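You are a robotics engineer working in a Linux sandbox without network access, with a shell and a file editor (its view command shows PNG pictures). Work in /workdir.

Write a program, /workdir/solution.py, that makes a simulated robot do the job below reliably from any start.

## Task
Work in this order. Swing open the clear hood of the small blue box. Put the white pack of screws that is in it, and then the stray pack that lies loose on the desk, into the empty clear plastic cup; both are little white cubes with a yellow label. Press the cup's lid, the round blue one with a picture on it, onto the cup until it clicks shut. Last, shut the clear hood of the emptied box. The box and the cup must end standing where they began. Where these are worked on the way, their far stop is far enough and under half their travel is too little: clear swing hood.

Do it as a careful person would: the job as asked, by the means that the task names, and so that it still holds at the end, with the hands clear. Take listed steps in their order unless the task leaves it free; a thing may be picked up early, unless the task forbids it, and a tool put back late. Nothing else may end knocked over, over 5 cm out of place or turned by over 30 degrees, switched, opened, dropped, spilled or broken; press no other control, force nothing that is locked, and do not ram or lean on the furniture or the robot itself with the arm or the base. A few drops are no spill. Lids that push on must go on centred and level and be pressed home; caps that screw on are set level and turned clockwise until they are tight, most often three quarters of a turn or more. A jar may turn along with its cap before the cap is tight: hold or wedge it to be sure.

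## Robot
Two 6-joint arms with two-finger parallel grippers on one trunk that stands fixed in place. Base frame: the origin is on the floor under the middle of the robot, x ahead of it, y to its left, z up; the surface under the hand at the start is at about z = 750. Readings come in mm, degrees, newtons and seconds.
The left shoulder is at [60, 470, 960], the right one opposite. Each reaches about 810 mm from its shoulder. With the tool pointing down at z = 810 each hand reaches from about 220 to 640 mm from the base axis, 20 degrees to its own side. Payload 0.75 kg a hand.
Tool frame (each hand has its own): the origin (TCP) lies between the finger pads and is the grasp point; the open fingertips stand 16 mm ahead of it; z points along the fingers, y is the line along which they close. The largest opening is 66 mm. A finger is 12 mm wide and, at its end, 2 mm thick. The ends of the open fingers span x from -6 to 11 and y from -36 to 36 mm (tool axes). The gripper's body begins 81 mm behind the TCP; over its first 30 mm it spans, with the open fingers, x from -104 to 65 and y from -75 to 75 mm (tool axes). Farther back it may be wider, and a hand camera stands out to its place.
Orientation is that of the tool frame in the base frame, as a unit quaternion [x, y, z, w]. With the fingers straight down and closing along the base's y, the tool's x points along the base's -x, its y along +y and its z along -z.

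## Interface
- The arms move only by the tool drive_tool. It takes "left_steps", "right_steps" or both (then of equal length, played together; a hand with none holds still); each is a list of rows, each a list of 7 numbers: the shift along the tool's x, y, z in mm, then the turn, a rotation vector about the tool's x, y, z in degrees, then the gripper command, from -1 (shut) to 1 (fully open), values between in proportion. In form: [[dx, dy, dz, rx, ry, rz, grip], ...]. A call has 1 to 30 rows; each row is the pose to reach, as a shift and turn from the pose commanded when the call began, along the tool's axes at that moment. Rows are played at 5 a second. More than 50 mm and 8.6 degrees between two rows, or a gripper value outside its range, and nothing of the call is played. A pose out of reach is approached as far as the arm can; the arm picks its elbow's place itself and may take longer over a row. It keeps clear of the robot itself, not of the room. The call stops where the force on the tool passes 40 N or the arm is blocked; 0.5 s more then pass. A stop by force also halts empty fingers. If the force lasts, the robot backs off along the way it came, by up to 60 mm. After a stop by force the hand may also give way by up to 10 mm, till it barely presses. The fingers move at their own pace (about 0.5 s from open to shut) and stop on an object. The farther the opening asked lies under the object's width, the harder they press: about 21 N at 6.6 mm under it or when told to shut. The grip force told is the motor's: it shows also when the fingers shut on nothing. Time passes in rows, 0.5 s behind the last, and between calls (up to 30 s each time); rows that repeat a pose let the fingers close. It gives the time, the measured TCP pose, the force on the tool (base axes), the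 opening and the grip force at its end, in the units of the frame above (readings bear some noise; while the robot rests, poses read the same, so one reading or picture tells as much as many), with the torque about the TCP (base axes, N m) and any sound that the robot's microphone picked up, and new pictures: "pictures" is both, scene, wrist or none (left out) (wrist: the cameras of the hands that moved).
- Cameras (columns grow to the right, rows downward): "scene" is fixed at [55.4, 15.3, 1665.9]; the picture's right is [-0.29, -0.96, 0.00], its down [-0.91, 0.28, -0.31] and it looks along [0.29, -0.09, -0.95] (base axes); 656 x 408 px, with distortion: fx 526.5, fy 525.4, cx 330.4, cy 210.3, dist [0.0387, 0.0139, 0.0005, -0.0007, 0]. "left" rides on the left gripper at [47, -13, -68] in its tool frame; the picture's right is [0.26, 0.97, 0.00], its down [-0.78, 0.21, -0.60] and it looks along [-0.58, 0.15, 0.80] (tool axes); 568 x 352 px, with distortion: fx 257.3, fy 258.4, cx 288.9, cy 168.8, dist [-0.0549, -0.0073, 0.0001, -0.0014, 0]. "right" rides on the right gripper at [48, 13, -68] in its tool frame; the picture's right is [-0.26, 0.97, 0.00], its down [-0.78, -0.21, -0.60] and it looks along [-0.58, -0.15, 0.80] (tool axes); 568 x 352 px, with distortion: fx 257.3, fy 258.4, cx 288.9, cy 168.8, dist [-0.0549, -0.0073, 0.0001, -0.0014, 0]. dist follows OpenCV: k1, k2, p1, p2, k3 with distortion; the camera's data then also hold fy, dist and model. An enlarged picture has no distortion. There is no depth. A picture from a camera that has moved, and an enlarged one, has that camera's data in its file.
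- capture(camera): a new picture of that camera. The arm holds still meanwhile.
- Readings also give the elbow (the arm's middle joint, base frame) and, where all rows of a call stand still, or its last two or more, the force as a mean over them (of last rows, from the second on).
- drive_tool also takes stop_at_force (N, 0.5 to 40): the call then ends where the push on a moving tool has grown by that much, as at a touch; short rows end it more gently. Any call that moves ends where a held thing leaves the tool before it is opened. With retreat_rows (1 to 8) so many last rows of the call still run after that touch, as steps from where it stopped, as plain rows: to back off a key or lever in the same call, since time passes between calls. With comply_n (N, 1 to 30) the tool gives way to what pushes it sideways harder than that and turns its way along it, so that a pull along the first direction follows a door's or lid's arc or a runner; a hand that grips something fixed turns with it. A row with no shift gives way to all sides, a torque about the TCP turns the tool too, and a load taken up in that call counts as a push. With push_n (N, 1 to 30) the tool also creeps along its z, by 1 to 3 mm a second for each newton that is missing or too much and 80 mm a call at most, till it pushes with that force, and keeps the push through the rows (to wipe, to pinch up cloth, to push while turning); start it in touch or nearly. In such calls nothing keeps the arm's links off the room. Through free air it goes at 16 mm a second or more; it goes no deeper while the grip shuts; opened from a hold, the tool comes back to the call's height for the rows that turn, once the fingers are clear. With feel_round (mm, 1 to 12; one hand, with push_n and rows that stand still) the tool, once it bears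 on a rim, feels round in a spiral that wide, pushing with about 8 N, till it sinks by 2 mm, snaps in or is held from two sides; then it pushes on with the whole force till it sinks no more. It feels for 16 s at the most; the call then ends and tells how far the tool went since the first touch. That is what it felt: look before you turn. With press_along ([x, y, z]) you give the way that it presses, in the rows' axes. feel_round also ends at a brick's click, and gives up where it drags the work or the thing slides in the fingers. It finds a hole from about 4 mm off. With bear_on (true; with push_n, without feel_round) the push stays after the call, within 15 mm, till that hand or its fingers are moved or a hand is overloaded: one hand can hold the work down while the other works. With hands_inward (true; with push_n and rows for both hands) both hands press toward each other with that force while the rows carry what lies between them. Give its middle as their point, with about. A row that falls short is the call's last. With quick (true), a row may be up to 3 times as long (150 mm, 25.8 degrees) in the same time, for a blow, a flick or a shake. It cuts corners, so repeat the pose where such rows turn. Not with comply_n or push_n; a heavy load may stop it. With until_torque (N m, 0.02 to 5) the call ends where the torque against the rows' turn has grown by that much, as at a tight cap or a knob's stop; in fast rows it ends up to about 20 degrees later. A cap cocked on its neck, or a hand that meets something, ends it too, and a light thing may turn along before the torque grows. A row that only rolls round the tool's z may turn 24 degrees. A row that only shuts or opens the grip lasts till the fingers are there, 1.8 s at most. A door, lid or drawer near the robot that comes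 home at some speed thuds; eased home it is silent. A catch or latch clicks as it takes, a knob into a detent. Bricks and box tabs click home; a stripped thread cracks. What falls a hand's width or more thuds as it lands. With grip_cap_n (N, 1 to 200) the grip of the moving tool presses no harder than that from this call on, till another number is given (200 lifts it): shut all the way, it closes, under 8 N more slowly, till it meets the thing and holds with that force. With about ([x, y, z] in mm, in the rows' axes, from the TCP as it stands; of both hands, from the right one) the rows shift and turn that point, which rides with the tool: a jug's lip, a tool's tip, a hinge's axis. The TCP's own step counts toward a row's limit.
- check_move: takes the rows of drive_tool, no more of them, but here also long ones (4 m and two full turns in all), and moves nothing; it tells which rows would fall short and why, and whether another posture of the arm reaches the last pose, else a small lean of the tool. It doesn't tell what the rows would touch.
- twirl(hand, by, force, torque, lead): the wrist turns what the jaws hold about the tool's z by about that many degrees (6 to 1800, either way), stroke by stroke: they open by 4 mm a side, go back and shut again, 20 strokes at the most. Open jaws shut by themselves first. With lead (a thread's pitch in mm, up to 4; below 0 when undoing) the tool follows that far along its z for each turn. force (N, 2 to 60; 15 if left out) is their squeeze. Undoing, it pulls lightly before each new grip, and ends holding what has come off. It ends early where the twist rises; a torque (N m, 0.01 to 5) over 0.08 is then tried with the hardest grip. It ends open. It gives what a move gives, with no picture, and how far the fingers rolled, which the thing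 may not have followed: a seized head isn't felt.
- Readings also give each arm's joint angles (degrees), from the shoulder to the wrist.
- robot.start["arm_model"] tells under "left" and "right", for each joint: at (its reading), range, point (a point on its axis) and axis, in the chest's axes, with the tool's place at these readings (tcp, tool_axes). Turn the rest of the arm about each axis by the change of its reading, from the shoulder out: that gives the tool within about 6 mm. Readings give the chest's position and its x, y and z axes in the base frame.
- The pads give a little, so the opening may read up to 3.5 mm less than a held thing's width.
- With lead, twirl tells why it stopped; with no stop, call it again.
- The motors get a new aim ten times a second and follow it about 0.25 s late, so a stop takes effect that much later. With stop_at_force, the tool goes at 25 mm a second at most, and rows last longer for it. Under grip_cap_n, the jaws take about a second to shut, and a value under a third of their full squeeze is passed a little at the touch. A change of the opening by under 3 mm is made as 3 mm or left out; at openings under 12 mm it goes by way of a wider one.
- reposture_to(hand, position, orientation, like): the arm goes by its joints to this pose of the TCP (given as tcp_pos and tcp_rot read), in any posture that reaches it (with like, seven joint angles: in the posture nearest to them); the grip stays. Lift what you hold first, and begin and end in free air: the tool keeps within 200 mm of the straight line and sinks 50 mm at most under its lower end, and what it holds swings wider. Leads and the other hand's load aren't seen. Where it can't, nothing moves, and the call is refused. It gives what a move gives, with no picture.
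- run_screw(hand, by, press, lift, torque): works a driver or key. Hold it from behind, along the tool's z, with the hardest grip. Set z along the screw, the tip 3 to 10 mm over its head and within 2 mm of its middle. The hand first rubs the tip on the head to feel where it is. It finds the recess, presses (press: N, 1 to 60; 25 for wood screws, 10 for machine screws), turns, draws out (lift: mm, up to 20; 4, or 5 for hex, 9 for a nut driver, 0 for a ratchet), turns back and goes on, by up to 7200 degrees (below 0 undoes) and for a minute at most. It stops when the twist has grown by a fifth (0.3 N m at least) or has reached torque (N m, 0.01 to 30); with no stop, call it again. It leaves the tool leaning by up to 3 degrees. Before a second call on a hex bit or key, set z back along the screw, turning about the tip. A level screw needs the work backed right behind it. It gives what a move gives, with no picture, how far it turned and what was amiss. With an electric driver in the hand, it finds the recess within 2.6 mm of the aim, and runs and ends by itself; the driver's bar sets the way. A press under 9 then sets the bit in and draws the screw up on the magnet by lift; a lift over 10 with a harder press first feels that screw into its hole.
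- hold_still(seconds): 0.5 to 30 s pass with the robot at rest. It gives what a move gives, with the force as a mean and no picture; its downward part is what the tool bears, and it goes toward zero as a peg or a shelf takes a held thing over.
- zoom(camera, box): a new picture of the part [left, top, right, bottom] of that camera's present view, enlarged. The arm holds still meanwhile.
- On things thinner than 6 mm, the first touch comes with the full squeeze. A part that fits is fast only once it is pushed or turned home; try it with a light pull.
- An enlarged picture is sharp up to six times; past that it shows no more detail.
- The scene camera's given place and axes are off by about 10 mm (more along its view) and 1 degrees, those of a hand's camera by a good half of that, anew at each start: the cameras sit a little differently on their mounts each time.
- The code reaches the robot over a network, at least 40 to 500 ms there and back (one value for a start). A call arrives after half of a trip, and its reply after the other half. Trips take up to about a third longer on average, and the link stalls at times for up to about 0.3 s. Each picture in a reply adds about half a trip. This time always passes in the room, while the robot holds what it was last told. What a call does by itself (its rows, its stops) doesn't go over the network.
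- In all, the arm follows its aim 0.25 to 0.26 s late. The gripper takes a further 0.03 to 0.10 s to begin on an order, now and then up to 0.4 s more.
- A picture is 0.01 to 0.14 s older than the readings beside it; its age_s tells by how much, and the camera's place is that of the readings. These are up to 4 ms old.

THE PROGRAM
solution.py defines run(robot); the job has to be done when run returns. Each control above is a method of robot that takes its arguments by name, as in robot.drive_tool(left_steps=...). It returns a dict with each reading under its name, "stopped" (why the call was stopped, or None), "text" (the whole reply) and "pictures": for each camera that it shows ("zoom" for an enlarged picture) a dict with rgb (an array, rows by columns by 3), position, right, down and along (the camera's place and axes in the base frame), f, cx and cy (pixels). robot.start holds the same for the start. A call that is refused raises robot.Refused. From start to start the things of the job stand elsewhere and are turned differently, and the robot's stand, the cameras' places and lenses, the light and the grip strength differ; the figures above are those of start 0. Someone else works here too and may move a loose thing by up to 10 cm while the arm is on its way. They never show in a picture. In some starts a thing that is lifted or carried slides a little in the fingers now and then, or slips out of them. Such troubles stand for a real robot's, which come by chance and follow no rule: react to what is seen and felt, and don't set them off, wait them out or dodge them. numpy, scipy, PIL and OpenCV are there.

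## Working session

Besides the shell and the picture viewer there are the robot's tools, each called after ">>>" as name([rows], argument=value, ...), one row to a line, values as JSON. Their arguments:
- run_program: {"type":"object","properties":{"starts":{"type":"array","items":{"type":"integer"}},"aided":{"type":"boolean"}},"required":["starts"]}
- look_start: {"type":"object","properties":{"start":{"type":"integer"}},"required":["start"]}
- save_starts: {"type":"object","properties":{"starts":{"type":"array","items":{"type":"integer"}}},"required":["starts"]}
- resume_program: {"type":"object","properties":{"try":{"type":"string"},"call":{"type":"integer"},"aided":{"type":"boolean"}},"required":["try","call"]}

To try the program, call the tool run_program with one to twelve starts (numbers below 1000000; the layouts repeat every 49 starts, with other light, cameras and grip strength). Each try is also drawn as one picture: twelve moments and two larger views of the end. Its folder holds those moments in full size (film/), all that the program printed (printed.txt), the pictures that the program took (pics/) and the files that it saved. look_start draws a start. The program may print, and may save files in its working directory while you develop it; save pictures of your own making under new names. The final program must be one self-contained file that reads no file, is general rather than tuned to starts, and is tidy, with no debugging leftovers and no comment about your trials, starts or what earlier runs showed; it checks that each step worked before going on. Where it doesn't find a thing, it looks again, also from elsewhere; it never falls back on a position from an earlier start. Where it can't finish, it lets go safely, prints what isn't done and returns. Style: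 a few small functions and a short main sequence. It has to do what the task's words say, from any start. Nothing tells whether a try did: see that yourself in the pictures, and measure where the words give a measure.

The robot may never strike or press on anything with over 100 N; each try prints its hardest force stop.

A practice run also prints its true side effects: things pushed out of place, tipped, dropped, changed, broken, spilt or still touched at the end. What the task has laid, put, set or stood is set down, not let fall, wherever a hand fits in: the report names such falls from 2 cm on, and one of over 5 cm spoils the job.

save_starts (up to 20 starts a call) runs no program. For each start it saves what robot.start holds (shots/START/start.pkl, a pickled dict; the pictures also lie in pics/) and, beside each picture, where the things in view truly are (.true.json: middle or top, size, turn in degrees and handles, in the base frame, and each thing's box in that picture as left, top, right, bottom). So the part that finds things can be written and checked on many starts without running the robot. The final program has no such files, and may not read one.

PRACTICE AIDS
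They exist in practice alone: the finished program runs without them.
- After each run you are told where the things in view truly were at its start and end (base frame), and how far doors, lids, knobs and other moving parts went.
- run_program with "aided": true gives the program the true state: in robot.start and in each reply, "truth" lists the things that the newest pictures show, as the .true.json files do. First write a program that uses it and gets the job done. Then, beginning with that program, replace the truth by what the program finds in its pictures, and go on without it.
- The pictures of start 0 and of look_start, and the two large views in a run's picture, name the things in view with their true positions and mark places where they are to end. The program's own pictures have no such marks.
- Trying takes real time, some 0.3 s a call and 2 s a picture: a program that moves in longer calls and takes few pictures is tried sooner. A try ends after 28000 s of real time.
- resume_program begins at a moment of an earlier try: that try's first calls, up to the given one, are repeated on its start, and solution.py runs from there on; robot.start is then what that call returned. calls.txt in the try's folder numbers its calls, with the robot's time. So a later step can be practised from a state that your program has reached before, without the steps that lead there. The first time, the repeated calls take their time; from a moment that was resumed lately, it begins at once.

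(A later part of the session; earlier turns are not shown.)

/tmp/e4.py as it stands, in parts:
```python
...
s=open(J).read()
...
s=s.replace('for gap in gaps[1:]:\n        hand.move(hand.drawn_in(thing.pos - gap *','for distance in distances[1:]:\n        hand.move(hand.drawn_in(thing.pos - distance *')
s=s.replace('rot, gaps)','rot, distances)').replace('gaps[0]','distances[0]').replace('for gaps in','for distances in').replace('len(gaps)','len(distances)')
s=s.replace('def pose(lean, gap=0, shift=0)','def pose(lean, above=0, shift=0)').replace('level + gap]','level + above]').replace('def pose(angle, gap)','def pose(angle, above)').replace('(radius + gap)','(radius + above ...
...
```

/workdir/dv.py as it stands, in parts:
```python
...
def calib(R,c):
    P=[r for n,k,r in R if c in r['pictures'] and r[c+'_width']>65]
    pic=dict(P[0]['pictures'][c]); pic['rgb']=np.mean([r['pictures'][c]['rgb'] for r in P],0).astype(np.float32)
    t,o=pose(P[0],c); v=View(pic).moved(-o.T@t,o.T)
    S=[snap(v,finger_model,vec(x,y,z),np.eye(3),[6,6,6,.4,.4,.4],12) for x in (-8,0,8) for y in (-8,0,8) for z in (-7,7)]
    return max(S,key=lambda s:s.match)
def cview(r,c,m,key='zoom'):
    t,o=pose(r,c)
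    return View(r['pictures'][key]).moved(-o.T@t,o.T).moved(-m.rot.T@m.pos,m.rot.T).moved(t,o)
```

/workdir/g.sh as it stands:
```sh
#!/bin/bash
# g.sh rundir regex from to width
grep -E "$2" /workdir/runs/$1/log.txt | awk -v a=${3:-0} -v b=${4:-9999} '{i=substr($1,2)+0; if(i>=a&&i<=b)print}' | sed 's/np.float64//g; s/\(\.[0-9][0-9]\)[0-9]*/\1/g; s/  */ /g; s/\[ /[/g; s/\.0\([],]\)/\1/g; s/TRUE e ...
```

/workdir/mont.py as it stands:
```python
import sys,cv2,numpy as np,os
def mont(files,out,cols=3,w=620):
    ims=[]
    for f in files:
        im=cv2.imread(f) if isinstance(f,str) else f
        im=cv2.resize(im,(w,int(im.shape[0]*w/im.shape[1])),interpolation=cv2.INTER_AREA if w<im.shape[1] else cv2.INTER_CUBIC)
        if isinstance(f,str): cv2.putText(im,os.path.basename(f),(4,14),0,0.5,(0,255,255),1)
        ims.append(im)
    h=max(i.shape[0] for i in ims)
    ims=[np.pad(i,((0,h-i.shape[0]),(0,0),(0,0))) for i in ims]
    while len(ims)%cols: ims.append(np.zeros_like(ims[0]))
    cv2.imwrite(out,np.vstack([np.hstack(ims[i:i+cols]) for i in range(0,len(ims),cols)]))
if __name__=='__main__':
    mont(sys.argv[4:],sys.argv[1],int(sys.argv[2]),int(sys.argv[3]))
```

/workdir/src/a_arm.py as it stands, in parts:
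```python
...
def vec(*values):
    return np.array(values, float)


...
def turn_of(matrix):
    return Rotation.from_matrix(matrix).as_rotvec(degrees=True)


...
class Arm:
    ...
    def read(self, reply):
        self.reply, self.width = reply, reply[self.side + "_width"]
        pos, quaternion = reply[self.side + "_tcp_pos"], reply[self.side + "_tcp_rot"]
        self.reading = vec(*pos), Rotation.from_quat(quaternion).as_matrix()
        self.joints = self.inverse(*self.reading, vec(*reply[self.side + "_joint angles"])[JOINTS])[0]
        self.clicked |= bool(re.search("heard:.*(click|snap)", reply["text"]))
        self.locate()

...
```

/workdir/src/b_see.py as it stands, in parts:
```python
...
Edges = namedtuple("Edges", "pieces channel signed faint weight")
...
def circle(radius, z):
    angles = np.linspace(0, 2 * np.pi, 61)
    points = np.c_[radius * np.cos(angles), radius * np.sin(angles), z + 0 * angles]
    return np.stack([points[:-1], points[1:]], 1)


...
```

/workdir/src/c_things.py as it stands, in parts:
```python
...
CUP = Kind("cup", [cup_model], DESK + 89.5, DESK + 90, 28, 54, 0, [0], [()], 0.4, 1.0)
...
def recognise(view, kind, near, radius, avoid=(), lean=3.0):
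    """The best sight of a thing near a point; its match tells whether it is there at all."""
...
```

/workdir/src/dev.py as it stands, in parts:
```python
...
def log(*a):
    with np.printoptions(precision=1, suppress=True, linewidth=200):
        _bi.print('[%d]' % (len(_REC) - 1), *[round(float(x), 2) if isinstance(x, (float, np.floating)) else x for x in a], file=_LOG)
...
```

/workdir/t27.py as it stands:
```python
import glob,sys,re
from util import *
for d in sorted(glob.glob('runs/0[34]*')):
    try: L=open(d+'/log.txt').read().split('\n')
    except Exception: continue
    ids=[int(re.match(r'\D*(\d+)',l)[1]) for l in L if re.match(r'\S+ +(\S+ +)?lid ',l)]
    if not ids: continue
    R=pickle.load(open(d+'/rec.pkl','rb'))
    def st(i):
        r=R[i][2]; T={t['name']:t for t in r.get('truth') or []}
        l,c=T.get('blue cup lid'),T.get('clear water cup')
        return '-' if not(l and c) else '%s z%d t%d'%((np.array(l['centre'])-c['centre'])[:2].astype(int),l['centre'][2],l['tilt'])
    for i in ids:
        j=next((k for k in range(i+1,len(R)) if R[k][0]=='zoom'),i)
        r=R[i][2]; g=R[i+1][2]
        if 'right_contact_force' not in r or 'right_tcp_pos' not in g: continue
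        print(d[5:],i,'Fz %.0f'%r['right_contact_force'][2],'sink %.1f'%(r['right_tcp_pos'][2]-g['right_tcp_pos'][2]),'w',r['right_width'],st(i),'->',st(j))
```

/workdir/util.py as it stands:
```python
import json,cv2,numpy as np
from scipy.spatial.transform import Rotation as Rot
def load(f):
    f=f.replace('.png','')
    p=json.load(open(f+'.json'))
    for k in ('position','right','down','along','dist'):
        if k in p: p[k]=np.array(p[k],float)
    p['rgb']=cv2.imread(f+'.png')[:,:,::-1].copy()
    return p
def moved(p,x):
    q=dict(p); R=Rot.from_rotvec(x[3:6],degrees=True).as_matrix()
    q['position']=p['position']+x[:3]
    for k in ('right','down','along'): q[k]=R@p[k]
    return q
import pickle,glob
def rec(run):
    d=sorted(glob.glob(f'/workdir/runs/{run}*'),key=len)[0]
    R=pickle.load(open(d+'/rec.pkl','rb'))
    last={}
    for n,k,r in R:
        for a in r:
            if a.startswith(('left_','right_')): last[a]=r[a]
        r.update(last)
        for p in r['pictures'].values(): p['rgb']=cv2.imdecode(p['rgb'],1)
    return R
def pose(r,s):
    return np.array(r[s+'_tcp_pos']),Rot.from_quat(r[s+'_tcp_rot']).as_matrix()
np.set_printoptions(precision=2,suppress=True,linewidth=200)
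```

>>> run_program(starts=[1211,1212,1213,1214,1215,1216,1217,1218,1219,1220,1221,1222], aided=true)

```text
start 1211: the program ran to its end; ended at 700 s after 367 calls; force stops 1, the hardest at 41 N; side effects: none; picture: runs/055_start1211/film.png
truly, at the start (base frame, mm): clear swing hood middle [468.0, 25.0, 803.0], turned to -0.0 degrees (shut 0.0, open 72.0); sealed pack of screws middle [467.0, 25.0, 765.0], turned -90.0 degrees; clear water cup middle [440.0, -211.0, 795.0], turned -7.0 degrees; sealed pack of screws middle [329.0, -297.0, 761.0], turned 155.0 degrees; blue cup lid middle [430.0, -300.0, 863.0], turned -90.0 degrees; blue swing-hood box middle [479.0, 25.0, 772.0], turned -90.0 degrees; large water bottle middle [538.0, 229.0, 907.0], turned -50.0 degrees; white talc bottle middle [430.0, -300.0, 803.0], turned -90.0 degrees; red precision screwdriver middle [609.0, -96.0, 754.0], turned -131.0 degrees; loudspeaker module middle [534.0, -218.0, 755.0], turned -87.0 degrees; white phone battery middle [583.0, -196.0, 755.0], turned -87.0 degrees
truly, at the end (base frame, mm): clear swing hood middle [462.0, 26.0, 803.0], turned to -0.0 degrees (shut 0.0, open 72.0); clear water cup middle [429.0, -217.0, 795.0], turned -40.0 degrees; black head mount plate middle [524.0, -545.0, 758.0], turned -86.0 degrees; short side strap middle [522.0, -509.0, 757.0]; white talc bottle cap middle [430.0, -300.0, 855.0], turned -90.0 degrees; large water bottle middle [538.0, 229.0, 907.0], turned -50.0 degrees; black head strap middle [568.0, -547.0, 759.0]; white talc bottle middle [430.0, -300.0, 803.0], turned -90.0 degrees; light blue taped cable middle [536.0, -703.0, 713.0]
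truly, parts that move: clear swing hood turns from 0 (shut) to 72 (open) degrees: -0 at the start, -0 to 72 on the way, -0 at the end; warmer switch slides from 0 (shut) to 16 (open) mm: -0 at the start, -0 to -0 on the way, -0 at the end; watch bracelet end turns from 0 (shut) to 100 (open) degrees: -0 at the start, -0 to -0 on the way, -0 at the end
Trouble: the stray is not where it was
Trouble: the right arm was stopped: stopped in row 3 (right hand): the force on the tool passed its limit at 41 N (the readings are from after the stop); the commanded pose is now the measured one
Done.

start 1212: the program ran to its end; ended at 542 s after 280 calls; force stops 0; side effects: none; picture: runs/055_start1212/film.png
truly, at the start (base frame, mm): clear swing hood middle [518.0, 75.0, 803.0], turned to -0.0 degrees (shut 0.0, open 72.0); sealed pack of screws middle [517.0, 75.0, 765.0], turned -90.0 degrees; clear water cup middle [404.0, -4.0, 795.0], turned 136.0 degrees; sealed pack of screws middle [393.0, -276.0, 761.0], turned 57.0 degrees; blue cup lid middle [480.0, -250.0, 863.0], turned -90.0 degrees; white talc bottle middle [480.0, -250.0, 803.0], turned -90.0 degrees; blue bottle cap middle [588.0, 279.0, 1061.0], turned -50.0 degrees; large water bottle middle [588.0, 279.0, 907.0], turned -50.0 degrees; blue swing-hood box middle [529.0, 75.0, 772.0], turned -90.0 degrees; loudspeaker module middle [584.0, -168.0, 755.0], turned -87.0 degrees; white phone battery middle [633.0, -146.0, 755.0], turned -87.0 degrees; opened grey phone middle [647.0, -145.0, 753.0], turned -87.0 degrees; used tissue wad middle [646.0, -201.0, 753.0]; red precision screwdriver middle [659.0, -46.0, 754.0], turned -131.0 degrees
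truly, at the end (base frame, mm): clear swing hood middle [521.0, 75.0, 803.0], turned to -0.0 degrees (shut 0.0, open 72.0); clear water cup middle [406.0, -2.0, 795.0], turned 139.0 degrees; blue bottle cap middle [588.0, 279.0, 1061.0], turned -50.0 degrees; large water bottle middle [588.0, 279.0, 907.0], turned -50.0 degrees; white talc bottle cap middle [480.0, -250.0, 855.0], turned -90.0 degrees
truly, parts that move: clear swing hood turns from 0 (shut) to 72 (open) degrees: -0 at the start, -0 to 72 on the way, -0 at the end; watch bracelet end turns from 0 (shut) to 100 (open) degrees: -0 at the start, -0 to -0 on the way, -0 at the end
Done.

start 1213: the program ran to its end; ended at 597 s after 274 calls; force stops 1, the hardest at 40 N; side effects: none; picture: runs/055_start1213/film.png
truly, at the start (base frame, mm): clear swing hood middle [518.0, 75.0, 803.0], turned to -0.0 degrees (shut 0.0, open 72.0); sealed pack of screws middle [517.0, 75.0, 765.0], turned -90.0 degrees; clear water cup middle [551.0, -303.0, 795.0], turned -73.0 degrees; sealed pack of screws middle [423.0, -248.0, 761.0], turned 44.0 degrees; blue cup lid middle [480.0, -250.0, 863.0], turned -90.0 degrees; blue swing-hood box middle [529.0, 75.0, 772.0], turned -90.0 degrees; white talc bottle middle [480.0, -250.0, 803.0], turned -90.0 degrees; blue bottle cap middle [588.0, 279.0, 1061.0], turned -50.0 degrees; large water bottle middle [588.0, 279.0, 907.0], turned -50.0 degrees; red precision screwdriver middle [659.0, -46.0, 754.0], turned -131.0 degrees; loudspeaker module middle [584.0, -168.0, 755.0], turned -87.0 degrees; short side strap middle [572.0, -459.0, 757.0]; black head mount plate middle [574.0, -494.0, 758.0], turned -86.0 degrees; white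 phone battery middle [633.0, -146.0, 755.0], turned -87.0 degrees; opened grey phone middle [647.0, -145.0, 753.0], turned -87.0 degrees; black head strap middle [618.0, -496.0, 759.0]
truly, at the end (base frame, mm): clear swing hood middle [518.0, 75.0, 803.0], turned to -0.0 degrees (shut 0.0, open 72.0); sealed pack of screws middle [546.0, -303.0, 781.0], turned 168.0 degrees; clear water cup middle [546.0, -302.0, 795.0], turned -76.0 degrees; sealed pack of screws middle [547.0, -304.0, 803.0], turned 152.0 degrees; blue bottle cap middle [588.0, 279.0, 1061.0], turned -50.0 degrees; large water bottle middle [588.0, 279.0, 907.0], turned -50.0 degrees; black head mount plate middle [574.0, -494.0, 758.0], turned -86.0 degrees; short side strap middle [572.0, -459.0, 757.0]; white talc bottle cap middle [480.0, -250.0, 855.0], turned -90.0 degrees; blue cup lid middle [546.0, -302.0, 840.0], turned -151.0 degrees; light blue taped cable middle [586.0, -653.0, 713.0]
truly, parts that move: clear swing hood turns from 0 (shut) to 72 (open) degrees: -0 at the start, -0 to 72 on the way, -0 at the end; watch bracelet end turns from 0 (shut) to 100 (open) degrees: -0 at the start, -0 to -0 on the way, -0 at the end; black phone power key slides from 0 (shut) to 1 (open) mm: -0 at the start, -0 to -0 on the way, -0 at the end
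Done.

start 1214: the program ran to its end; ended at 654 s after 300 calls; force stops 0; side effects: none; picture: runs/055_start1214/film.png
truly, at the start (base frame, mm): clear swing hood middle [518.0, 125.0, 803.0], turned to -0.0 degrees (shut 0.0, open 72.0); sealed pack of screws middle [517.0, 125.0, 765.0], turned -90.0 degrees; clear water cup middle [398.0, 132.0, 795.0], turned -132.0 degrees; sealed pack of screws middle [434.0, -133.0, 761.0], turned 80.0 degrees; blue bottle cap middle [588.0, 329.0, 1061.0], turned -50.0 degrees; large water bottle middle [588.0, 329.0, 907.0], turned -50.0 degrees; blue cup lid middle [480.0, -200.0, 863.0], turned -90.0 degrees; blue swing-hood box middle [529.0, 125.0, 772.0], turned -90.0 degrees; white talc bottle middle [480.0, -200.0, 803.0], turned -90.0 degrees; red precision screwdriver middle [659.0, 4.0, 754.0], turned -131.0 degrees; loudspeaker module middle [584.0, -118.0, 755.0], turned -87.0 degrees; steel wristwatch middle [782.0, 112.0, 899.0], turned -62.0 degrees
truly, at the end (base frame, mm): clear swing hood middle [513.0, 128.0, 803.0], turned to -0.0 degrees (shut 0.0, open 72.0); sealed pack of screws middle [395.0, 129.0, 780.0], turned -123.0 degrees; clear water cup middle [395.0, 129.0, 795.0], turned -136.0 degrees; sealed pack of screws middle [394.0, 128.0, 802.0], turned 79.0 degrees; blue bottle cap middle [588.0, 329.0, 1061.0], turned -50.0 degrees; large water bottle middle [588.0, 329.0, 907.0], turned -50.0 degrees; blue cup lid middle [395.0, 129.0, 840.0], turned -61.0 degrees; black head mount plate middle [574.0, -445.0, 758.0], turned -86.0 degrees
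truly, parts that move: clear swing hood turns from 0 (shut) to 72 (open) degrees: -0 at the start, -0 to 72 on the way, -0 at the end; watch bracelet end turns from 0 (shut) to 100 (open) degrees: -0 at the start, -0 to -0 on the way, -0 at the end
Trouble: the stray is not where it was
Done.

start 1215: the program ran to its end; ended at 578 s after 284 calls; force stops 0; side effects: none; picture: runs/055_start1215/film.png
truly, at the start (base frame, mm): clear swing hood middle [468.0, 125.0, 803.0], turned to -0.0 degrees (shut 0.0, open 72.0); sealed pack of screws middle [467.0, 125.0, 765.0], turned -90.0 degrees; clear water cup middle [308.0, 59.0, 795.0], turned 45.0 degrees; sealed pack of screws middle [217.0, -288.0, 761.0], turned 121.0 degrees; blue cup lid middle [430.0, -200.0, 863.0], turned -90.0 degrees; large water bottle middle [538.0, 329.0, 907.0], turned -50.0 degrees; white talc bottle middle [430.0, -200.0, 803.0], turned -90.0 degrees; blue swing-hood box middle [479.0, 125.0, 772.0], turned -90.0 degrees; loudspeaker module middle [534.0, -118.0, 755.0], turned -87.0 degrees; white phone battery middle [583.0, -96.0, 755.0], turned -87.0 degrees; used tissue wad middle [596.0, -151.0, 753.0]; opened grey phone middle [597.0, -95.0, 753.0], turned -87.0 degrees; steel wristwatch middle [732.0, 112.0, 899.0], turned -62.0 degrees; red precision screwdriver middle [609.0, 4.0, 754.0], turned -131.0 degrees; green main board middle [616.0, -250.0, 755.0], turned 112.0 degrees; black main board middle [646.0, -92.0, 755.0], turned -87.0 degrees
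truly, at the end (base frame, mm): clear swing hood middle [469.0, 122.0, 803.0], turned to -0.0 degrees (shut 0.0, open 72.0); sealed pack of screws middle [309.0, 60.0, 781.0], turned 144.0 degrees; clear water cup middle [308.0, 60.0, 795.0], turned 41.0 degrees; large water bottle middle [538.0, 329.0, 907.0], turned -50.0 degrees; black head mount plate middle [524.0, -445.0, 758.0], turned -86.0 degrees; short side strap middle [522.0, -409.0, 757.0]; light blue taped cable middle [536.0, -603.0, 713.0]; black head strap middle [568.0, -447.0, 759.0]; blue cup lid middle [308.0, 60.0, 840.0], turned -67.0 degrees
truly, parts that move: clear swing hood turns from 0 (shut) to 72 (open) degrees: -0 at the start, -0 to 72 on the way, -0 at the end; watch bracelet end turns from 0 (shut) to 100 (open) degrees: -0 at the start, -0 to -0 on the way, -0 at the end
Done.

start 1216: the program ran to its end; ended at 593 s after 283 calls; force stops 0; side effects: none; picture: runs/055_start1216/film.png
truly, at the start (base frame, mm): clear swing hood middle [418.0, 75.0, 803.0], turned to -0.0 degrees (shut 0.0, open 72.0); sealed pack of screws middle [417.0, 75.0, 765.0], turned -90.0 degrees; clear water cup middle [289.0, -51.0, 795.0], turned -67.0 degrees; sealed pack of screws middle [244.0, -349.0, 761.0], turned 110.0 degrees; blue cup lid middle [380.0, -250.0, 863.0], turned -90.0 degrees; large water bottle middle [488.0, 279.0, 907.0], turned -50.0 degrees; white talc bottle middle [380.0, -250.0, 803.0], turned -90.0 degrees; blue swing-hood box middle [429.0, 75.0, 772.0], turned -90.0 degrees; loudspeaker module middle [484.0, -168.0, 755.0], turned -87.0 degrees; white phone battery middle [533.0, -146.0, 755.0], turned -87.0 degrees; steel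 wristwatch middle [682.0, 63.0, 899.0], turned -62.0 degrees; opened grey phone middle [547.0, -145.0, 753.0], turned -87.0 degrees; used tissue wad middle [546.0, -201.0, 753.0]; red precision screwdriver middle [559.0, -46.0, 754.0], turned -131.0 degrees; watch bracelet end middle [710.0, 78.0, 897.0], turned to -0.0 degrees (shut 0.0, open 100.0); small black screwdriver middle [604.0, 43.0, 753.0], turned 58.0 degrees
truly, at the end (base frame, mm): clear swing hood middle [419.0, 73.0, 803.0], turned to -0.0 degrees (shut 0.0, open 72.0); sealed pack of screws middle [288.0, -50.0, 780.0], turned 158.0 degrees; clear water cup middle [287.0, -51.0, 795.0], turned -73.0 degrees; large water bottle middle [488.0, 279.0, 907.0], turned -50.0 degrees; black head mount plate middle [474.0, -494.0, 758.0], turned -86.0 degrees; short side strap middle [472.0, -459.0, 757.0]; black head strap middle [518.0, -496.0, 759.0]; light blue taped cable middle [486.0, -653.0, 713.0]; white talc bottle cap middle [380.0, -250.0, 855.0], turned -90.0 degrees; white talc bottle middle [380.0, -250.0, 803.0], turned -90.0 degrees
truly, parts that move: clear swing hood turns from 0 (shut) to 72 (open) degrees: -0 at the start, -0 to 72 on the way, -0 at the end; watch bracelet end turns from 0 (shut) to 100 (open) degrees: -0 at the start, -0 to -0 on the way, -0 at the end; warmer switch slides from 0 (shut) to 16 (open) mm: -0 at the start, -0 to -0 on the way, -0 at the end
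Done.

start 1217: the program ran to its end; ended at 542 s after 276 calls; force stops 0; side effects: none; picture: runs/055_start1217/film.png
truly, at the start (base frame, mm): clear swing hood middle [518.0, 125.0, 803.0], turned to -0.0 degrees (shut 0.0, open 72.0); sealed pack of screws middle [517.0, 125.0, 765.0], turned -90.0 degrees; clear water cup middle [341.0, 98.0, 795.0], turned 123.0 degrees; sealed pack of screws middle [396.0, -215.0, 761.0], turned -11.0 degrees; blue bottle cap middle [588.0, 329.0, 1061.0], turned -50.0 degrees; large water bottle middle [588.0, 329.0, 907.0], turned -50.0 degrees; blue cup lid middle [480.0, -200.0, 863.0], turned -90.0 degrees; blue swing-hood box middle [529.0, 125.0, 772.0], turned -90.0 degrees; white talc bottle middle [480.0, -200.0, 803.0], turned -90.0 degrees; loudspeaker module middle [584.0, -118.0, 755.0], turned -87.0 degrees; red precision screwdriver middle [659.0, 4.0, 754.0], turned -131.0 degrees; steel wristwatch middle [782.0, 113.0, 899.0], turned -62.0 degrees
truly, at the end (base frame, mm): clear swing hood middle [514.0, 125.0, 803.0], turned to -0.0 degrees (shut 0.0, open 72.0); sealed pack of screws middle [347.0, 108.0, 780.0], turned -111.0 degrees; clear water cup middle [347.0, 107.0, 795.0], turned 134.0 degrees; sealed pack of screws middle [348.0, 110.0, 802.0], turned 74.0 degrees; blue bottle cap middle [588.0, 329.0, 1061.0], turned -50.0 degrees; large water bottle middle [588.0, 329.0, 907.0], turned -50.0 degrees; blue cup lid middle [347.0, 107.0, 840.0], turned -45.0 degrees; black head mount plate middle [574.0, -444.0, 758.0], turned -86.0 degrees
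truly, parts that move: clear swing hood turns from 0 (shut) to 72 (open) degrees: -0 at the start, -0 to 72 on the way, -0 at the end; watch bracelet end turns from 0 (shut) to 100 (open) degrees: -0 at the start, -0 to -0 on the way, -0 at the end
Done.

start 1218: the program ran to its end; ended at 496 s after 243 calls; force stops 0; side effects: none; picture: runs/055_start1218/film.png
truly, at the start (base frame, mm): clear swing hood middle [518.0, 75.0, 803.0], turned to -0.0 degrees (shut 0.0, open 72.0); sealed pack of screws middle [517.0, 75.0, 765.0], turned -90.0 degrees; clear water cup middle [259.0, -151.0, 795.0], turned 71.0 degrees; sealed pack of screws middle [352.0, -296.0, 761.0], turned 126.0 degrees; blue cup lid middle [480.0, -250.0, 863.0], turned -90.0 degrees; white talc bottle middle [480.0, -250.0, 803.0], turned -90.0 degrees; warmer switch middle [537.0, 714.0, 783.0], slid to -0.0 (shut 0.0, open 16.0); loudspeaker module middle [584.0, -168.0, 755.0], turned -87.0 degrees; screen warmer middle [620.0, 780.0, 785.0], turned -90.0 degrees; short side strap middle [572.0, -459.0, 757.0]; used tissue wad middle [646.0, -201.0, 753.0]; white phone battery middle [633.0, -146.0, 755.0], turned -87.0 degrees; green main board middle [666.0, -300.0, 755.0], turned 112.0 degrees; black head mount plate middle [574.0, -494.0, 758.0], turned -86.0 degrees; opened grey phone middle [647.0, -145.0, 753.0], turned -87.0 degrees; black head strap middle [618.0, -496.0, 759.0]
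truly, at the end (base frame, mm): clear swing hood middle [524.0, 72.0, 803.0], turned to 0.0 degrees (shut 0.0, open 72.0); clear water cup middle [261.0, -152.0, 795.0], turned 72.0 degrees; blue bottle cap middle [588.0, 279.0, 1061.0], turned -50.0 degrees; large water bottle middle [588.0, 279.0, 907.0], turned -50.0 degrees; black head mount plate middle [574.0, -494.0, 758.0], turned -86.0 degrees; short side strap middle [572.0, -459.0, 757.0]; white talc bottle cap middle [480.0, -250.0, 855.0], turned -90.0 degrees; black head strap middle [618.0, -496.0, 759.0]; light blue taped cable middle [586.0, -653.0, 713.0]
truly, parts that move: clear swing hood turns from 0 (shut) to 72 (open) degrees: -0 at the start, -0 to 72 on the way, 0 at the end; warmer switch slides from 0 (shut) to 16 (open) mm: -0 at the start, -0 to -0 on the way, -0 at the end; watch bracelet end turns from 0 (shut) to 100 (open) degrees: -0 at the start, -0 to -0 on the way, -0 at the end
Done.

start 1219: the program ran to its end; ended at 493 s after 244 calls; force stops 0; side effects: none; picture: runs/055_start1219/film.png
truly, at the start (base frame, mm): clear swing hood middle [468.0, 75.0, 803.0], turned to -0.0 degrees (shut 0.0, open 72.0); sealed pack of screws middle [467.0, 75.0, 765.0], turned -90.0 degrees; clear water cup middle [368.0, -133.0, 795.0], turned 130.0 degrees; sealed pack of screws middle [379.0, -390.0, 761.0], turned -120.0 degrees; blue bottle cap middle [538.0, 279.0, 1061.0], turned -50.0 degrees; blue cup lid middle [430.0, -250.0, 863.0], turned -90.0 degrees; large water bottle middle [538.0, 279.0, 907.0], turned -50.0 degrees; blue swing-hood box middle [479.0, 75.0, 772.0], turned -90.0 degrees; white talc bottle middle [430.0, -250.0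, 803.0], turned -90.0 degrees; red precision screwdriver middle [609.0, -46.0, 754.0], turned -131.0 degrees; steel wristwatch middle [732.0, 63.0, 899.0], turned -62.0 degrees; loudspeaker module middle [534.0, -168.0, 755.0], turned -87.0 degrees; small black screwdriver middle [654.0, 43.0, 753.0], turned 58.0 degrees; blue pry stick middle [673.0, 15.0, 753.0], turned -120.0 degrees; clear tool bag middle [675.0, 19.0, 755.0]; white phone battery middle [583.0, -146.0, 755.0], turned -87.0 degrees
truly, at the end (base frame, mm): clear swing hood middle [470.0, 73.0, 803.0], turned to 0.0 degrees (shut 0.0, open 72.0); blue bottle cap middle [538.0, 279.0, 1061.0], turned -50.0 degrees; large water bottle middle [538.0, 279.0, 907.0], turned -50.0 degrees; black head mount plate middle [524.0, -494.0, 758.0], turned -86.0 degrees; short side strap middle [522.0, -459.0, 757.0]; light blue taped cable middle [536.0, -653.0, 713.0]; white talc bottle cap middle [430.0, -250.0, 855.0], turned -90.0 degrees
truly, parts that move: clear swing hood turns from 0 (shut) to 72 (open) degrees: -0 at the start, -0 to 72 on the way, 0 at the end; watch bracelet end turns from 0 (shut) to 100 (open) degrees: -0 at the start, -0 to -0 on the way, -0 at the end
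Done.

start 1220: the program ran to its end; ended at 565 s after 293 calls; force stops 0; side effects: none; picture: runs/055_start1220/film.png
truly, at the start (base frame, mm): clear swing hood middle [518.0, 75.0, 803.0], turned to -0.0 degrees (shut 0.0, open 72.0); sealed pack of screws middle [517.0, 75.0, 765.0], turned -90.0 degrees; clear water cup middle [438.0, 30.0, 795.0], turned -109.0 degrees; sealed pack of screws middle [321.0, -161.0, 761.0], turned 159.0 degrees; blue cup lid middle [480.0, -250.0, 863.0], turned -90.0 degrees; blue bottle cap middle [588.0, 279.0, 1061.0], turned -50.0 degrees; white talc bottle middle [480.0, -250.0, 803.0], turned -90.0 degrees; large water bottle middle [588.0, 279.0, 907.0], turned -50.0 degrees; blue swing-hood box middle [529.0, 75.0, 772.0], turned -90.0 degrees; loudspeaker module middle [584.0, -168.0, 755.0], turned -87.0 degrees; white phone battery middle [633.0, -146.0, 755.0], turned -87.0 degrees; opened grey phone middle [647.0, -145.0, 753.0], turned -87.0 degrees; used tissue wad middle [646.0, -201.0, 753.0]; red precision screwdriver middle [659.0, -46.0, 754.0], turned -131.0 degrees
truly, at the end (base frame, mm): clear swing hood middle [515.0, 77.0, 803.0], turned to -0.0 degrees (shut 0.0, open 72.0); sealed pack of screws middle [439.0, 31.0, 780.0], turned -133.0 degrees; clear water cup middle [439.0, 32.0, 795.0], turned -109.0 degrees; blue bottle cap middle [588.0, 279.0, 1061.0], turned -50.0 degrees; large water bottle middle [588.0, 279.0, 907.0], turned -50.0 degrees; black head mount plate middle [574.0, -494.0, 758.0], turned -86.0 degrees; short side strap middle [572.0, -459.0, 757.0]; white talc bottle cap middle [480.0, -250.0, 855.0], turned -90.0 degrees; light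 blue taped cable middle [586.0, -653.0, 713.0]
truly, parts that move: clear swing hood turns from 0 (shut) to 72 (open) degrees: -0 at the start, -0 to 72 on the way, -0 at the end; watch bracelet end turns from 0 (shut) to 100 (open) degrees: -0 at the start, -0 to -0 on the way, -0 at the end; black phone power key slides from 0 (shut) to 1 (open) mm: -0 at the start, -0 to -0 on the way, -0 at the end
Done.

start 1221: the program ran to its end; ended at 606 s after 304 calls; force stops 0; side effects: none; picture: runs/055_start1221/film.png
truly, at the start (base frame, mm): clear swing hood middle [418.0, 75.0, 803.0], turned to -0.0 degrees (shut 0.0, open 72.0); sealed pack of screws middle [417.0, 75.0, 765.0], turned -90.0 degrees; clear water cup middle [266.0, -64.0, 795.0], turned -105.0 degrees; sealed pack of screws middle [380.0, -111.0, 761.0], turned -118.0 degrees; blue cup lid middle [380.0, -250.0, 863.0], turned -90.0 degrees; blue bottle cap middle [488.0, 279.0, 1061.0], turned -50.0 degrees; white talc bottle middle [380.0, -250.0, 803.0], turned -90.0 degrees; large water bottle middle [488.0, 279.0, 907.0], turned -50.0 degrees; blue swing-hood box middle [429.0, 75.0, 772.0], turned -90.0 degrees; loudspeaker module middle [484.0, -168.0, 755.0], turned -87.0 degrees; white phone battery middle [533.0, -146.0, 755.0], turned -87.0 degrees; used tissue wad middle [546.0, -201.0, 753.0]; opened grey phone middle [547.0, -145.0, 753.0], turned -87.0 degrees; red precision screwdriver middle [559.0, -46.0, 754.0], turned -131.0 degrees; black main board middle [597.0, -142.0, 755.0], turned -87.0 degrees; green main board middle [566.0, -300.0, 755.0], turned 112.0 degrees
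truly, at the end (base frame, mm): clear swing hood middle [418.0, 71.0, 803.0], turned to -0.0 degrees (shut 0.0, open 72.0); sealed pack of screws middle [268.0, -66.0, 781.0], turned -115.0 degrees; sealed pack of screws middle [270.0, -65.0, 803.0], turned -114.0 degrees; large water bottle middle [488.0, 279.0, 907.0], turned -50.0 degrees; black head mount plate middle [474.0, -494.0, 758.0], turned -86.0 degrees; short side strap middle [472.0, -459.0, 757.0]; black head strap middle [518.0, -496.0, 759.0]; light blue taped cable middle [486.0, -653.0, 713.0]; white talc bottle cap middle [380.0, -250.0, 855.0], turned -90.0 degrees; warmer switch middle [437.0, 714.0, 783.0], slid to -0.0 (shut 0.0, open 16.0); white talc bottle middle [380.0, -250.0, 803.0], turned -90.0 degrees
truly, parts that move: clear swing hood turns from 0 (shut) to 72 (open) degrees: -0 at the start, -0 to 72 on the way, -0 at the end; watch bracelet end turns from 0 (shut) to 100 (open) degrees: -0 at the start, -0 to -0 on the way, -0 at the end; warmer switch slides from 0 (shut) to 16 (open) mm: -0 at the start, -0 to -0 on the way, -0 at the end
Trouble: the pack is not where it was
Done.

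start 1222: the program ran to its end; ended at 594 s after 297 calls; force stops 0; side effects: none; picture: runs/055_start1222/film.png
truly, at the start (base frame, mm): clear swing hood middle [418.0, 125.0, 803.0], turned to -0.0 degrees (shut 0.0, open 72.0); sealed pack of screws middle [417.0, 125.0, 765.0], turned -90.0 degrees; clear water cup middle [293.0, 18.0, 795.0], turned 40.0 degrees; sealed pack of screws middle [369.0, -142.0, 761.0], turned 100.0 degrees; blue cup lid middle [380.0, -200.0, 863.0], turned -90.0 degrees; large water bottle middle [488.0, 329.0, 907.0], turned -50.0 degrees; white talc bottle middle [380.0, -200.0, 803.0], turned -90.0 degrees; blue swing-hood box middle [429.0, 125.0, 772.0], turned -90.0 degrees; loudspeaker module middle [484.0, -118.0, 755.0], turned -87.0 degrees; white phone battery middle [533.0, -96.0, 755.0], turned -87.0 degrees; steel wristwatch middle [682.0, 112.0, 899.0], turned -62.0 degrees; opened grey phone middle [547.0, -95.0, 753.0], turned -87.0 degrees; used tissue wad middle [546.0, -151.0, 753.0]; red precision screwdriver middle [559.0, 4.0, 754.0], turned -131.0 degrees; watch bracelet end middle [710.0, 128.0, 897.0], turned to -0.0 degrees (shut 0.0, open 100.0); black main board middle [596.0, -92.0, 755.0], turned -87.0 degrees
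truly, at the end (base frame, mm): clear swing hood middle [421.0, 121.0, 803.0], turned to -0.0 degrees (shut 0.0, open 72.0); sealed pack of screws middle [292.0, 19.0, 781.0], turned 163.0 degrees; clear water cup middle [293.0, 19.0, 795.0], turned 47.0 degrees; sealed pack of screws middle [291.0, 18.0, 803.0], turned -19.0 degrees; large water bottle middle [488.0, 329.0, 907.0], turned -50.0 degrees; black head mount plate middle [474.0, -445.0, 758.0], turned -86.0 degrees; light blue taped cable middle [486.0, -603.0, 713.0]; short side strap middle [472.0, -409.0, 757.0]; black head strap middle [518.0, -447.0, 759.0]
truly, parts that move: clear swing hood turns from 0 (shut) to 72 (open) degrees: -0 at the start, -0 to 72 on the way, -0 at the end; watch bracelet end turns from 0 (shut) to 100 (open) degrees: -0 at the start, -0 to -0 on the way, -0 at the end; warmer switch slides from 0 (shut) to 16 (open) mm: -0 at the start, -0 to -0 on the way, -0 at the end
Done.
```

```bash
cd /workdir; python au.py 055 | cut -c1-260; sed -i "s/runs\/0\[34\]\*/runs\/055*/" t27.py; python t27.py; ./g.sh 055_start1211 'held|probe| lid |TROUBLE|sight shut|press|STOP|SOUND' 215 330 200 | grep -v survey | head -32
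```

```text
055_start1211 lift 0 tilt {'cup': 2, 'lid': 4} off {'cup': 12, 'box': 7} lid [([-2, -2, 47], 3), ([0, 0, 45], 1)] press ['29'] ['238:STOP', '314:snap', '356:click'] [('136', 'the stray is not where it was '), ('238', 'the right arm was stopped: stopped in row 
055_start1212 lift 0 tilt {'cup': 2} off {'cup': 2, 'box': 3} lid [([-1, -1, 46], 1)] press [] ['203:snap', '244:click'] []
055_start1213 lift 2.0 tilt {'cup': 2, 'box': 3} off {'cup': 5} lid [([1, 0, 46], 1)] press ['12'] ['221:snap', '263:click', '263:STOP'] []
055_start1214 lift 0 tilt {'cup': 2, 'lid': 2} off {'cup': 4, 'box': 5} lid [([0, -1, 45], 1)] press [] ['223:snap', '264:click'] [('145', 'the stray is not where it was ')]
055_start1215 lift 0 tilt {} off {'box': 2} lid [([-1, 0, 45], 1)] press [] ['208:snap', '248:click'] []
055_start1216 lift 0 tilt {'lid': 4} off {'cup': 2, 'box': 2} lid [([0, 1, 46], 0)] press [] ['207:snap', '246:click'] []
055_start1217 lift 0 tilt {'cup': 2, 'lid': 2} off {'cup': 10, 'box': 4} lid [([0, 0, 46], 0)] press ['16'] ['201:snap', '240:click'] []
055_start1218 lift 1.0 tilt {} off {'cup': 2, 'box': 6} lid [([0, 0, 46], 0)] press ['12'] ['190:snap', '232:click'] []
055_start1219 lift 0 tilt {} off {'cup': 3} lid [([0, 0, 46], 0)] press ['12'] ['192:snap', '233:click'] []
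055_start1220 lift 0 tilt {} off {'cup': 2, 'box': 4} lid [([0, 0, 46], 0)] press ['8'] ['217:snap', '257:click'] []
055_start1221 lift 0 tilt {} off {'cup': 2, 'box': 4} lid [([1, 0, 46], 1)] press ['12'] ['252:snap', '293:click'] [('110', 'the pack is not where it was ')]
055_start1222 lift 0 tilt {'cup': 2, 'lid': 2} off {'box': 5} lid [([0, 0, 45], 0)] press [] ['218:snap', '261:click'] []
055_start1211 219 Fz 6 sink 1.2 w 61.6 [-2 -2] z842 t3 -> [3 2] z842 t3
055_start1211 315 Fz 3 sink 1.5 w 60.8 [0 0] z840 t1 -> [0 0] z840 t0
055_start1212 202 Fz 0 sink -0.3 w 61.7 [-1 -1] z841 t1 -> [ 0 -1] z841 t0
055_start1213 206 Fz 2 sink 1.8 w 61.5 [1 0] z841 t1 -> [0 0] z841 t0
055_start1214 224 Fz 3 sink 0.1 w 61.8 [ 0 -1] z841 t1 -> [0 0] z840 t0
055_start1215 209 Fz 0 sink -0.2 w 61.2 [-1  0] z840 t1 -> [0 0] z840 t0
055_start1216 206 Fz 3 sink -0.1 w 61.7 [0 1] z841 t0 -> [0 0] z841 t0
055_start1217 190 Fz -1 sink -1.3 w 61.6 [0 0] z841 t0 -> [0 0] z841 t0
055_start1218 180 Fz 3 sink -0.1 w 61.7 [0 0] z841 t0 -> [1 0] z841 t0
055_start1219 182 Fz 0 sink -0.1 w 61.8 [0 0] z841 t0 -> [0 0] z841 t0
055_start1220 204 Fz 2 sink -0.3 w 61.6 [0 0] z841 t0 -> [1 0] z841 t0
055_start1221 241 Fz -0 sink -0.1 w 61.6 [1 0] z841 t1 -> [ 0 -1] z841 t0
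055_start1222 219 Fz -1 sink -0.1 w 61.2 [0 0] z840 t0 -> [0 0] z840 t0
[218] probe [-2. -1.9 -1.9] [5.8 1.8 13.1]
[219] lid [-2.1 -1.5 -1.9] [11.2 7.1 5.7] 61.6 [('hood', 72, [459, 23, 788]), ('screws', [438, -210, 781], 5), ('cup', [439, -211, 795], 0), ('screws', [437, -208, 803], 5), ('lid', [437, -213, 842], 
[226] right sight shut cup [424.9 -218.8 844.3] [-0.8 2. -0. ] [] 0.84
[229] press 4 [-0.4 1. 1.8] [-5.9 -4.7 11.5] [('screws', [430, -214, 803], 5), ('lid', [432, -214, 842], 3)]
[230] press 8 [-0.5 1.1 1.3] [6.6 5.8 19.4] [('screws', [430, -213, 803], 5), ('lid', [432, -214, 841], 4)]
[231] press 12 [-0.7 0.7 1.3] [-1.9 -1.1 20. ] [('screws', [430, -214, 803], 5), ('lid', [431, -215, 841], 4)]
[232] press 16 [-0.9 0.7 1. ] [-6.5 -3. 20.9] [('screws', [430, -214, 802], 5), ('lid', [431, -215, 841], 4)]
[233] press 19 [-0.9 0.6 0.9] [1.4 1.3 26.1] [('screws', [430, -214, 802], 5), ('lid', [431, -215, 841], 4)]
[234] press 22 [-1.1 0.4 0.8] [4.9 4.2 31.4] [('screws', [430, -214, 802], 5), ('lid', [431, -215, 841], 3)]
[235] press 25 [-1.5 0.3 0.7] [-2.5 -0.1 29.2] [('screws', [430, -214, 802], 5), ('lid', [431, -215, 841], 3)]
[236] press 27 [-1.4 -0. 0.7] [5.2 5.1 36.2] [('screws', [430, -214, 802], 5), ('lid', [431, -215, 841], 3)]
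[237] press 29 [-1.6 -0.2 0.7] [-0.8 0.1 32.9] [('screws', [429, -214, 802], 5), ('lid', [430, -215, 841], 3)]
[238] STOPPED stopped in row 3 (right hand): the force on the tool passed its limit at 41 N (the readings are from after the stop); the commanded pose is now the measured one
[238] TROUBLE the right arm was stopped: stopped in row 3 (right hand): the force on the tool passed its limit at 41 N (the readings are from after the stop); the commanded pose is now the measured on
[267] right sight shut cup [423.4 -217. 842.2] [-0.4 -1. 0. ] [] 0.85
[270] right sight shut cup [424.8 -219.2 842.8] [0.7 -0.4 0. ] [] 0.87
[272] right sight shut cup [424.2 -219.1 843.2] [0.7 -0.4 -0. ] [] 0.88
[276] right sight shut cup [423.7 -218.8 843.2] [0.2 -0.5 -0.1] [] 0.77
[296] right sight lid [319.9 -177.4 755.9] [0.2 -0.4 0. ] [] 0.85
[298] right sight lid [320. -177.1 756. ] [0.3 -0.6 0. ] [] 0.87
[301] right sight lid [319.6 -176.9 756.3] [-0. -0.3 -0. ] [] 0.79
[308] held [7.1 0.1 13.9] [7.4 0.5 13.8] [-0.2 0.4 14.7] 0.84
[314] SOUND heard: snap
[314] probe [-2.5 -1.4 -2.6] [-6.7 -4. 9.1]
[315] lid [-2.4 -1.1 -2.5] [5.3 4.8 3.4] 60.8 [('hood', 72, [459, 23, 788]), ('cup', [429, -217, 795], 1), ('lid', [429, -217, 840], 1)]
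[320] right sight shut cup [420.4 -219.9 842.3] [0.6 0.1 -0. ] [] 0.87
```

```bash
cd /workdir && python - <<'E'
import glob,re,numpy as np
def num(s): return np.array(re.findall(r'-?\d+\.?\d*',s),float)
for d in sorted(glob.glob('runs/055*')):
    L=open(d+'/log.txt').read().split('\n'); o=[]
    for k,l in enumerate(L):
        if '] drop ' in l:
            cs=[num(x) for x in L[:k] if 'sight cup' in x][-2:]
            st=eval(l.split('drop ')[1]); c=[s for s in st if s[0]=='cup']; p=[s for s in st if s[0]=='screws' and 815<s[1][2]<850]
            o.append('%.2f %.2f d%.0f off %s'%(cs[0][-1],cs[1][-1],np.hypot(*(cs[0][1:3]-cs[1][1:3])),(np.subtract(p[0][1],c[0][1])[:2] if p and c else '-')))
    print(d[-4:],o)
E
./g.sh 055_start1213 'STOP' 0 400 150
```

```text
1211 ['0.66 0.42 d1 off [-2.  1.]', '0.59 0.39 d2 off [ 0. -4.]']
1212 ['0.66 0.57 d2 off [4. 2.]', '0.52 0.48 d1 off [3. 1.]']
1213 ['0.50 0.54 d1 off [-2.  0.]', '0.44 0.42 d1 off [0. 0.]']
1214 ['0.55 0.49 d1 off [ 0. -1.]', '0.44 0.45 d1 off [ 1. -3.]']
1215 ['0.60 0.53 d1 off [ 1. -3.]', '0.48 0.47 d1 off [ 2. -3.]']
1216 ['0.70 0.54 d1 off [-2.  0.]', '0.57 0.47 d1 off [-4.  0.]']
1217 ['0.66 0.49 d3 off [0. 1.]', '0.48 0.39 d1 off [ 0. -1.]']
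1218 ['0.43 0.36 d1 off [ 1. -4.]', '0.43 0.42 d1 off [ 1. -3.]']
1219 ['0.67 0.56 d4 off [ 4. -2.]', '0.59 0.46 d0 off [ 4. -1.]']
1220 ['0.63 0.64 d1 off [ 3. -2.]', '0.60 0.49 d1 off [2. 0.]']
1221 ['0.69 0.55 d2 off [ 2. -2.]', '0.57 0.44 d1 off [ 1. -3.]']
1222 ['0.65 0.60 d2 off [-3.  0.]', '0.51 0.50 d1 off [-1. -1.]']
[51] STOPPED stopped in row 3 (left hand): the held thing left the tool; the commanded pose is now the measured one
[263] STOPPED stopped in row 2 (left hand): the force on the tool passed its limit at 40 N (the readings are from after the stop); the commanded pose 
```

```bash
cd /workdir && cat > t40.py <<'E'
from dv import *
import re
from multiprocessing import Pool
def num(s): return np.array(re.findall(r'-?\d+\.?\d*',s),float)
def rim_model(eye): return [Edges(circle(27.2, 0), "grey", False, 0.015, 1)]
def one(d):
    L=open(d+'/log.txt').read().split('\n')
    ks=[k for k,l in enumerate(L) if re.match(r'\S+ probe ',l)]
    if not ks: return []
    R=rec(d[5:]); m=calib(R,'right'); out=[]
    for k in ks:
        i=int(num(L[k])[0]); h=max(j for j in range(k) if ' held ' in L[j])
        c=[num(x) for x in L[:h] if 'sight cup' in x][-1]
        mv=[num(x.split('err')[1])[:3] for x in L[h:k] if ' move ' in x]
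        T={t['name']:t for t in R[i-2][2].get('truth') or []}
        l,cu=T.get('blue cup lid'),T.get('clear water cup')
        if not(l and cu): continue
        res=(np.array(l['centre'])-cu['centre'])[:2]-mv[-2][:2]
        r=R[int(c[0])][2]; v=cview(r,'right',m); tcp=vec(*r['right_tcp_pos'])
        # put the view at the height that the program assumed
        a=recognise(v,CUP._replace(level=tcp[2]-35),tcp,10)
        z=a.pos[2]
        S=[recognise(v,CUP._replace(level=z,models=[mo]),a.pos,10,lean=le) for mo,le in((cup_model,3),(rim_model,3),(rim_model,1))]
        out.append((d[5:],res,[ (s.pos-S[0].pos,turn_of(s.rot)[:2],s.match) for s in S],c[4:6]))
    return out
if __name__=='__main__':
    ds=[d for d in sorted(glob.glob('runs/04[012]*')+glob.glob('runs/05[235]*')+glob.glob('runs/039*')) if os.path.exists(d+'/log.txt')]
    with Pool(2) as p: O=sum(p.map(one,ds,1),[])
    res=np.array([o[1] for o in O]); print(len(O),'res',res.mean(0),res.std(0))
    for k in (1,2):
        d=np.array([o[2][k][0][:2] for o in O]); print(k,'diff',d.mean(0),d.std(0),'new sd',(res+d).mean(0),(res+d).std(0),'match',np.percentile([o[2][k][2] for o in O],[0,10,50]))
    for o in O:
        if np.hypot(*o[2][1][0][:2])>.6 or np.hypot(*o[3])>2: print(o[0],o[1],o[2][1][0],o[2][0][1],o[3])
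E
OMP_NUM_THREADS=1 timeout 570 python t40.py
```

```text
59 res [-0.58 -0.19] [0.74 0.83]
1 diff [0.15 0.24] [0.28 0.46] new sd [-0.44  0.05] [0.78 0.94] match [0.2  0.75 0.85]
2 diff [0.07 0.08] [0.4  0.52] new sd [-0.52 -0.11] [0.89 1.02] match [0.19 0.75 0.84]
039_start528 [-0.7  1.6] [ 0.05 -0.24 -0.82] [-2.1  -3.47] [-0.3 -2.2]
040_start498 [-1.1  0.6] [ 0.63  0.71 -2.35] [-0.2  -0.68] [-0.2  0.5]
040_start506 [-1.1 -0.6] [-0.11 -0.27  1.32] [ 2.78 -0.82] [ 2.3 -2.7]
041_start502 [-1.7  0.7] [ 0.71  0.73 -2.76] [-2.36 -0.52] [-0.5  0.3]
041_start514 [-2.1 -1.9] [-1.25 -0.97 -0.61] [ 1.35 -3.61] [-1.1 -0.1]
042_start562 [-0.4  1. ] [ 0.53  0.83 -2.71] [-0.54 -0.27] [-0.1  0.9]
042_start572 [-1.4  0.4] [ 0.34  0.75 -2.61] [ 0.33 -0.11] [-0.1  0.7]
042_start572 [-0.8 -1.7] [ 0.41  0.91 -2.52] [ 0.36 -0.06] [-0.5  1. ]
042_start580 [-0.6 -0.6] [ 0.4   1.13 -2.78] [0.52 2.13] [-0.3  0.8]
052_start1165 [-0.5 -0.9] [ 0.24  0.66 -2.62] [-2.05 -1.67] [-0.3  0.4]
053_start1201 [-1.3 -0.7] [ 0.16  0.85 -1.97] [2.79 1.16] [-0.4  0.7]
053_start1202 [-2.4 -0.5] [ 0.53  1.02 -2.92] [ 0.2  -1.63] [0.2 0.6]
053_start1202 [-0.2 -0.3] [ 0.54  1.21 -2.97] [ 0.22 -1.56] [-0.3  0.9]
053_start1205 [-0.6  0.4] [ 0.51  1.02 -1.68] [1.68 0.33] [0.  0.7]
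053_start1208 [0.3 0.6] [ 0.54  1.06 -3.01] [1.95 3.05] [ 1.3 -7. ]
053_start1211 [-0.1  0.2] [ 0.15  0.11 -0.41] [ 3.07 -1.07] [2.5 0.2]
055_start1211 [0.9 0.1] [ 0.02 -0.16  0.97] [ 3.38 -0.21] [2.6 1. ]
055_start1211 [-0.5  0.4] [ 0.03 -0.3   0.91] [ 2.05 -3.67] [ 1.1 -2.8]
055_start1212 [-0.1  0.6] [-0.02 -0.23 -0.31] [ 1.76 -1.32] [ 0.2 -2.8]
055_start1216 [-1.1 -0.7] [ 0.29  0.63 -1.66] [-0.76 -0.36] [-0.6  0. ]
055_start1217 [-1.1  0. ] [-0.   -0.33 -1.1 ] [-2.69 -0.75] [-3.  -2.3]
055_start1218 [-0.5  1. ] [-0.08  0.27 -0.11] [3.5  0.15] [ 1.8 -2.4]
055_start1219 [-0.4 -1.3] [ 0.26  0.64 -2.29] [-2.27  0.91] [-0.5  0.4]
055_start1221 [-0.2  0. ] [ 0.11 -0.61  1.39] [ 0.13 -3.87] [-1.   0.1]
055_start1222 [-0.7 -0.6] [ 0.35  0.95 -2.5 ] [-1.28 -1.73] [-1. -0.]
```

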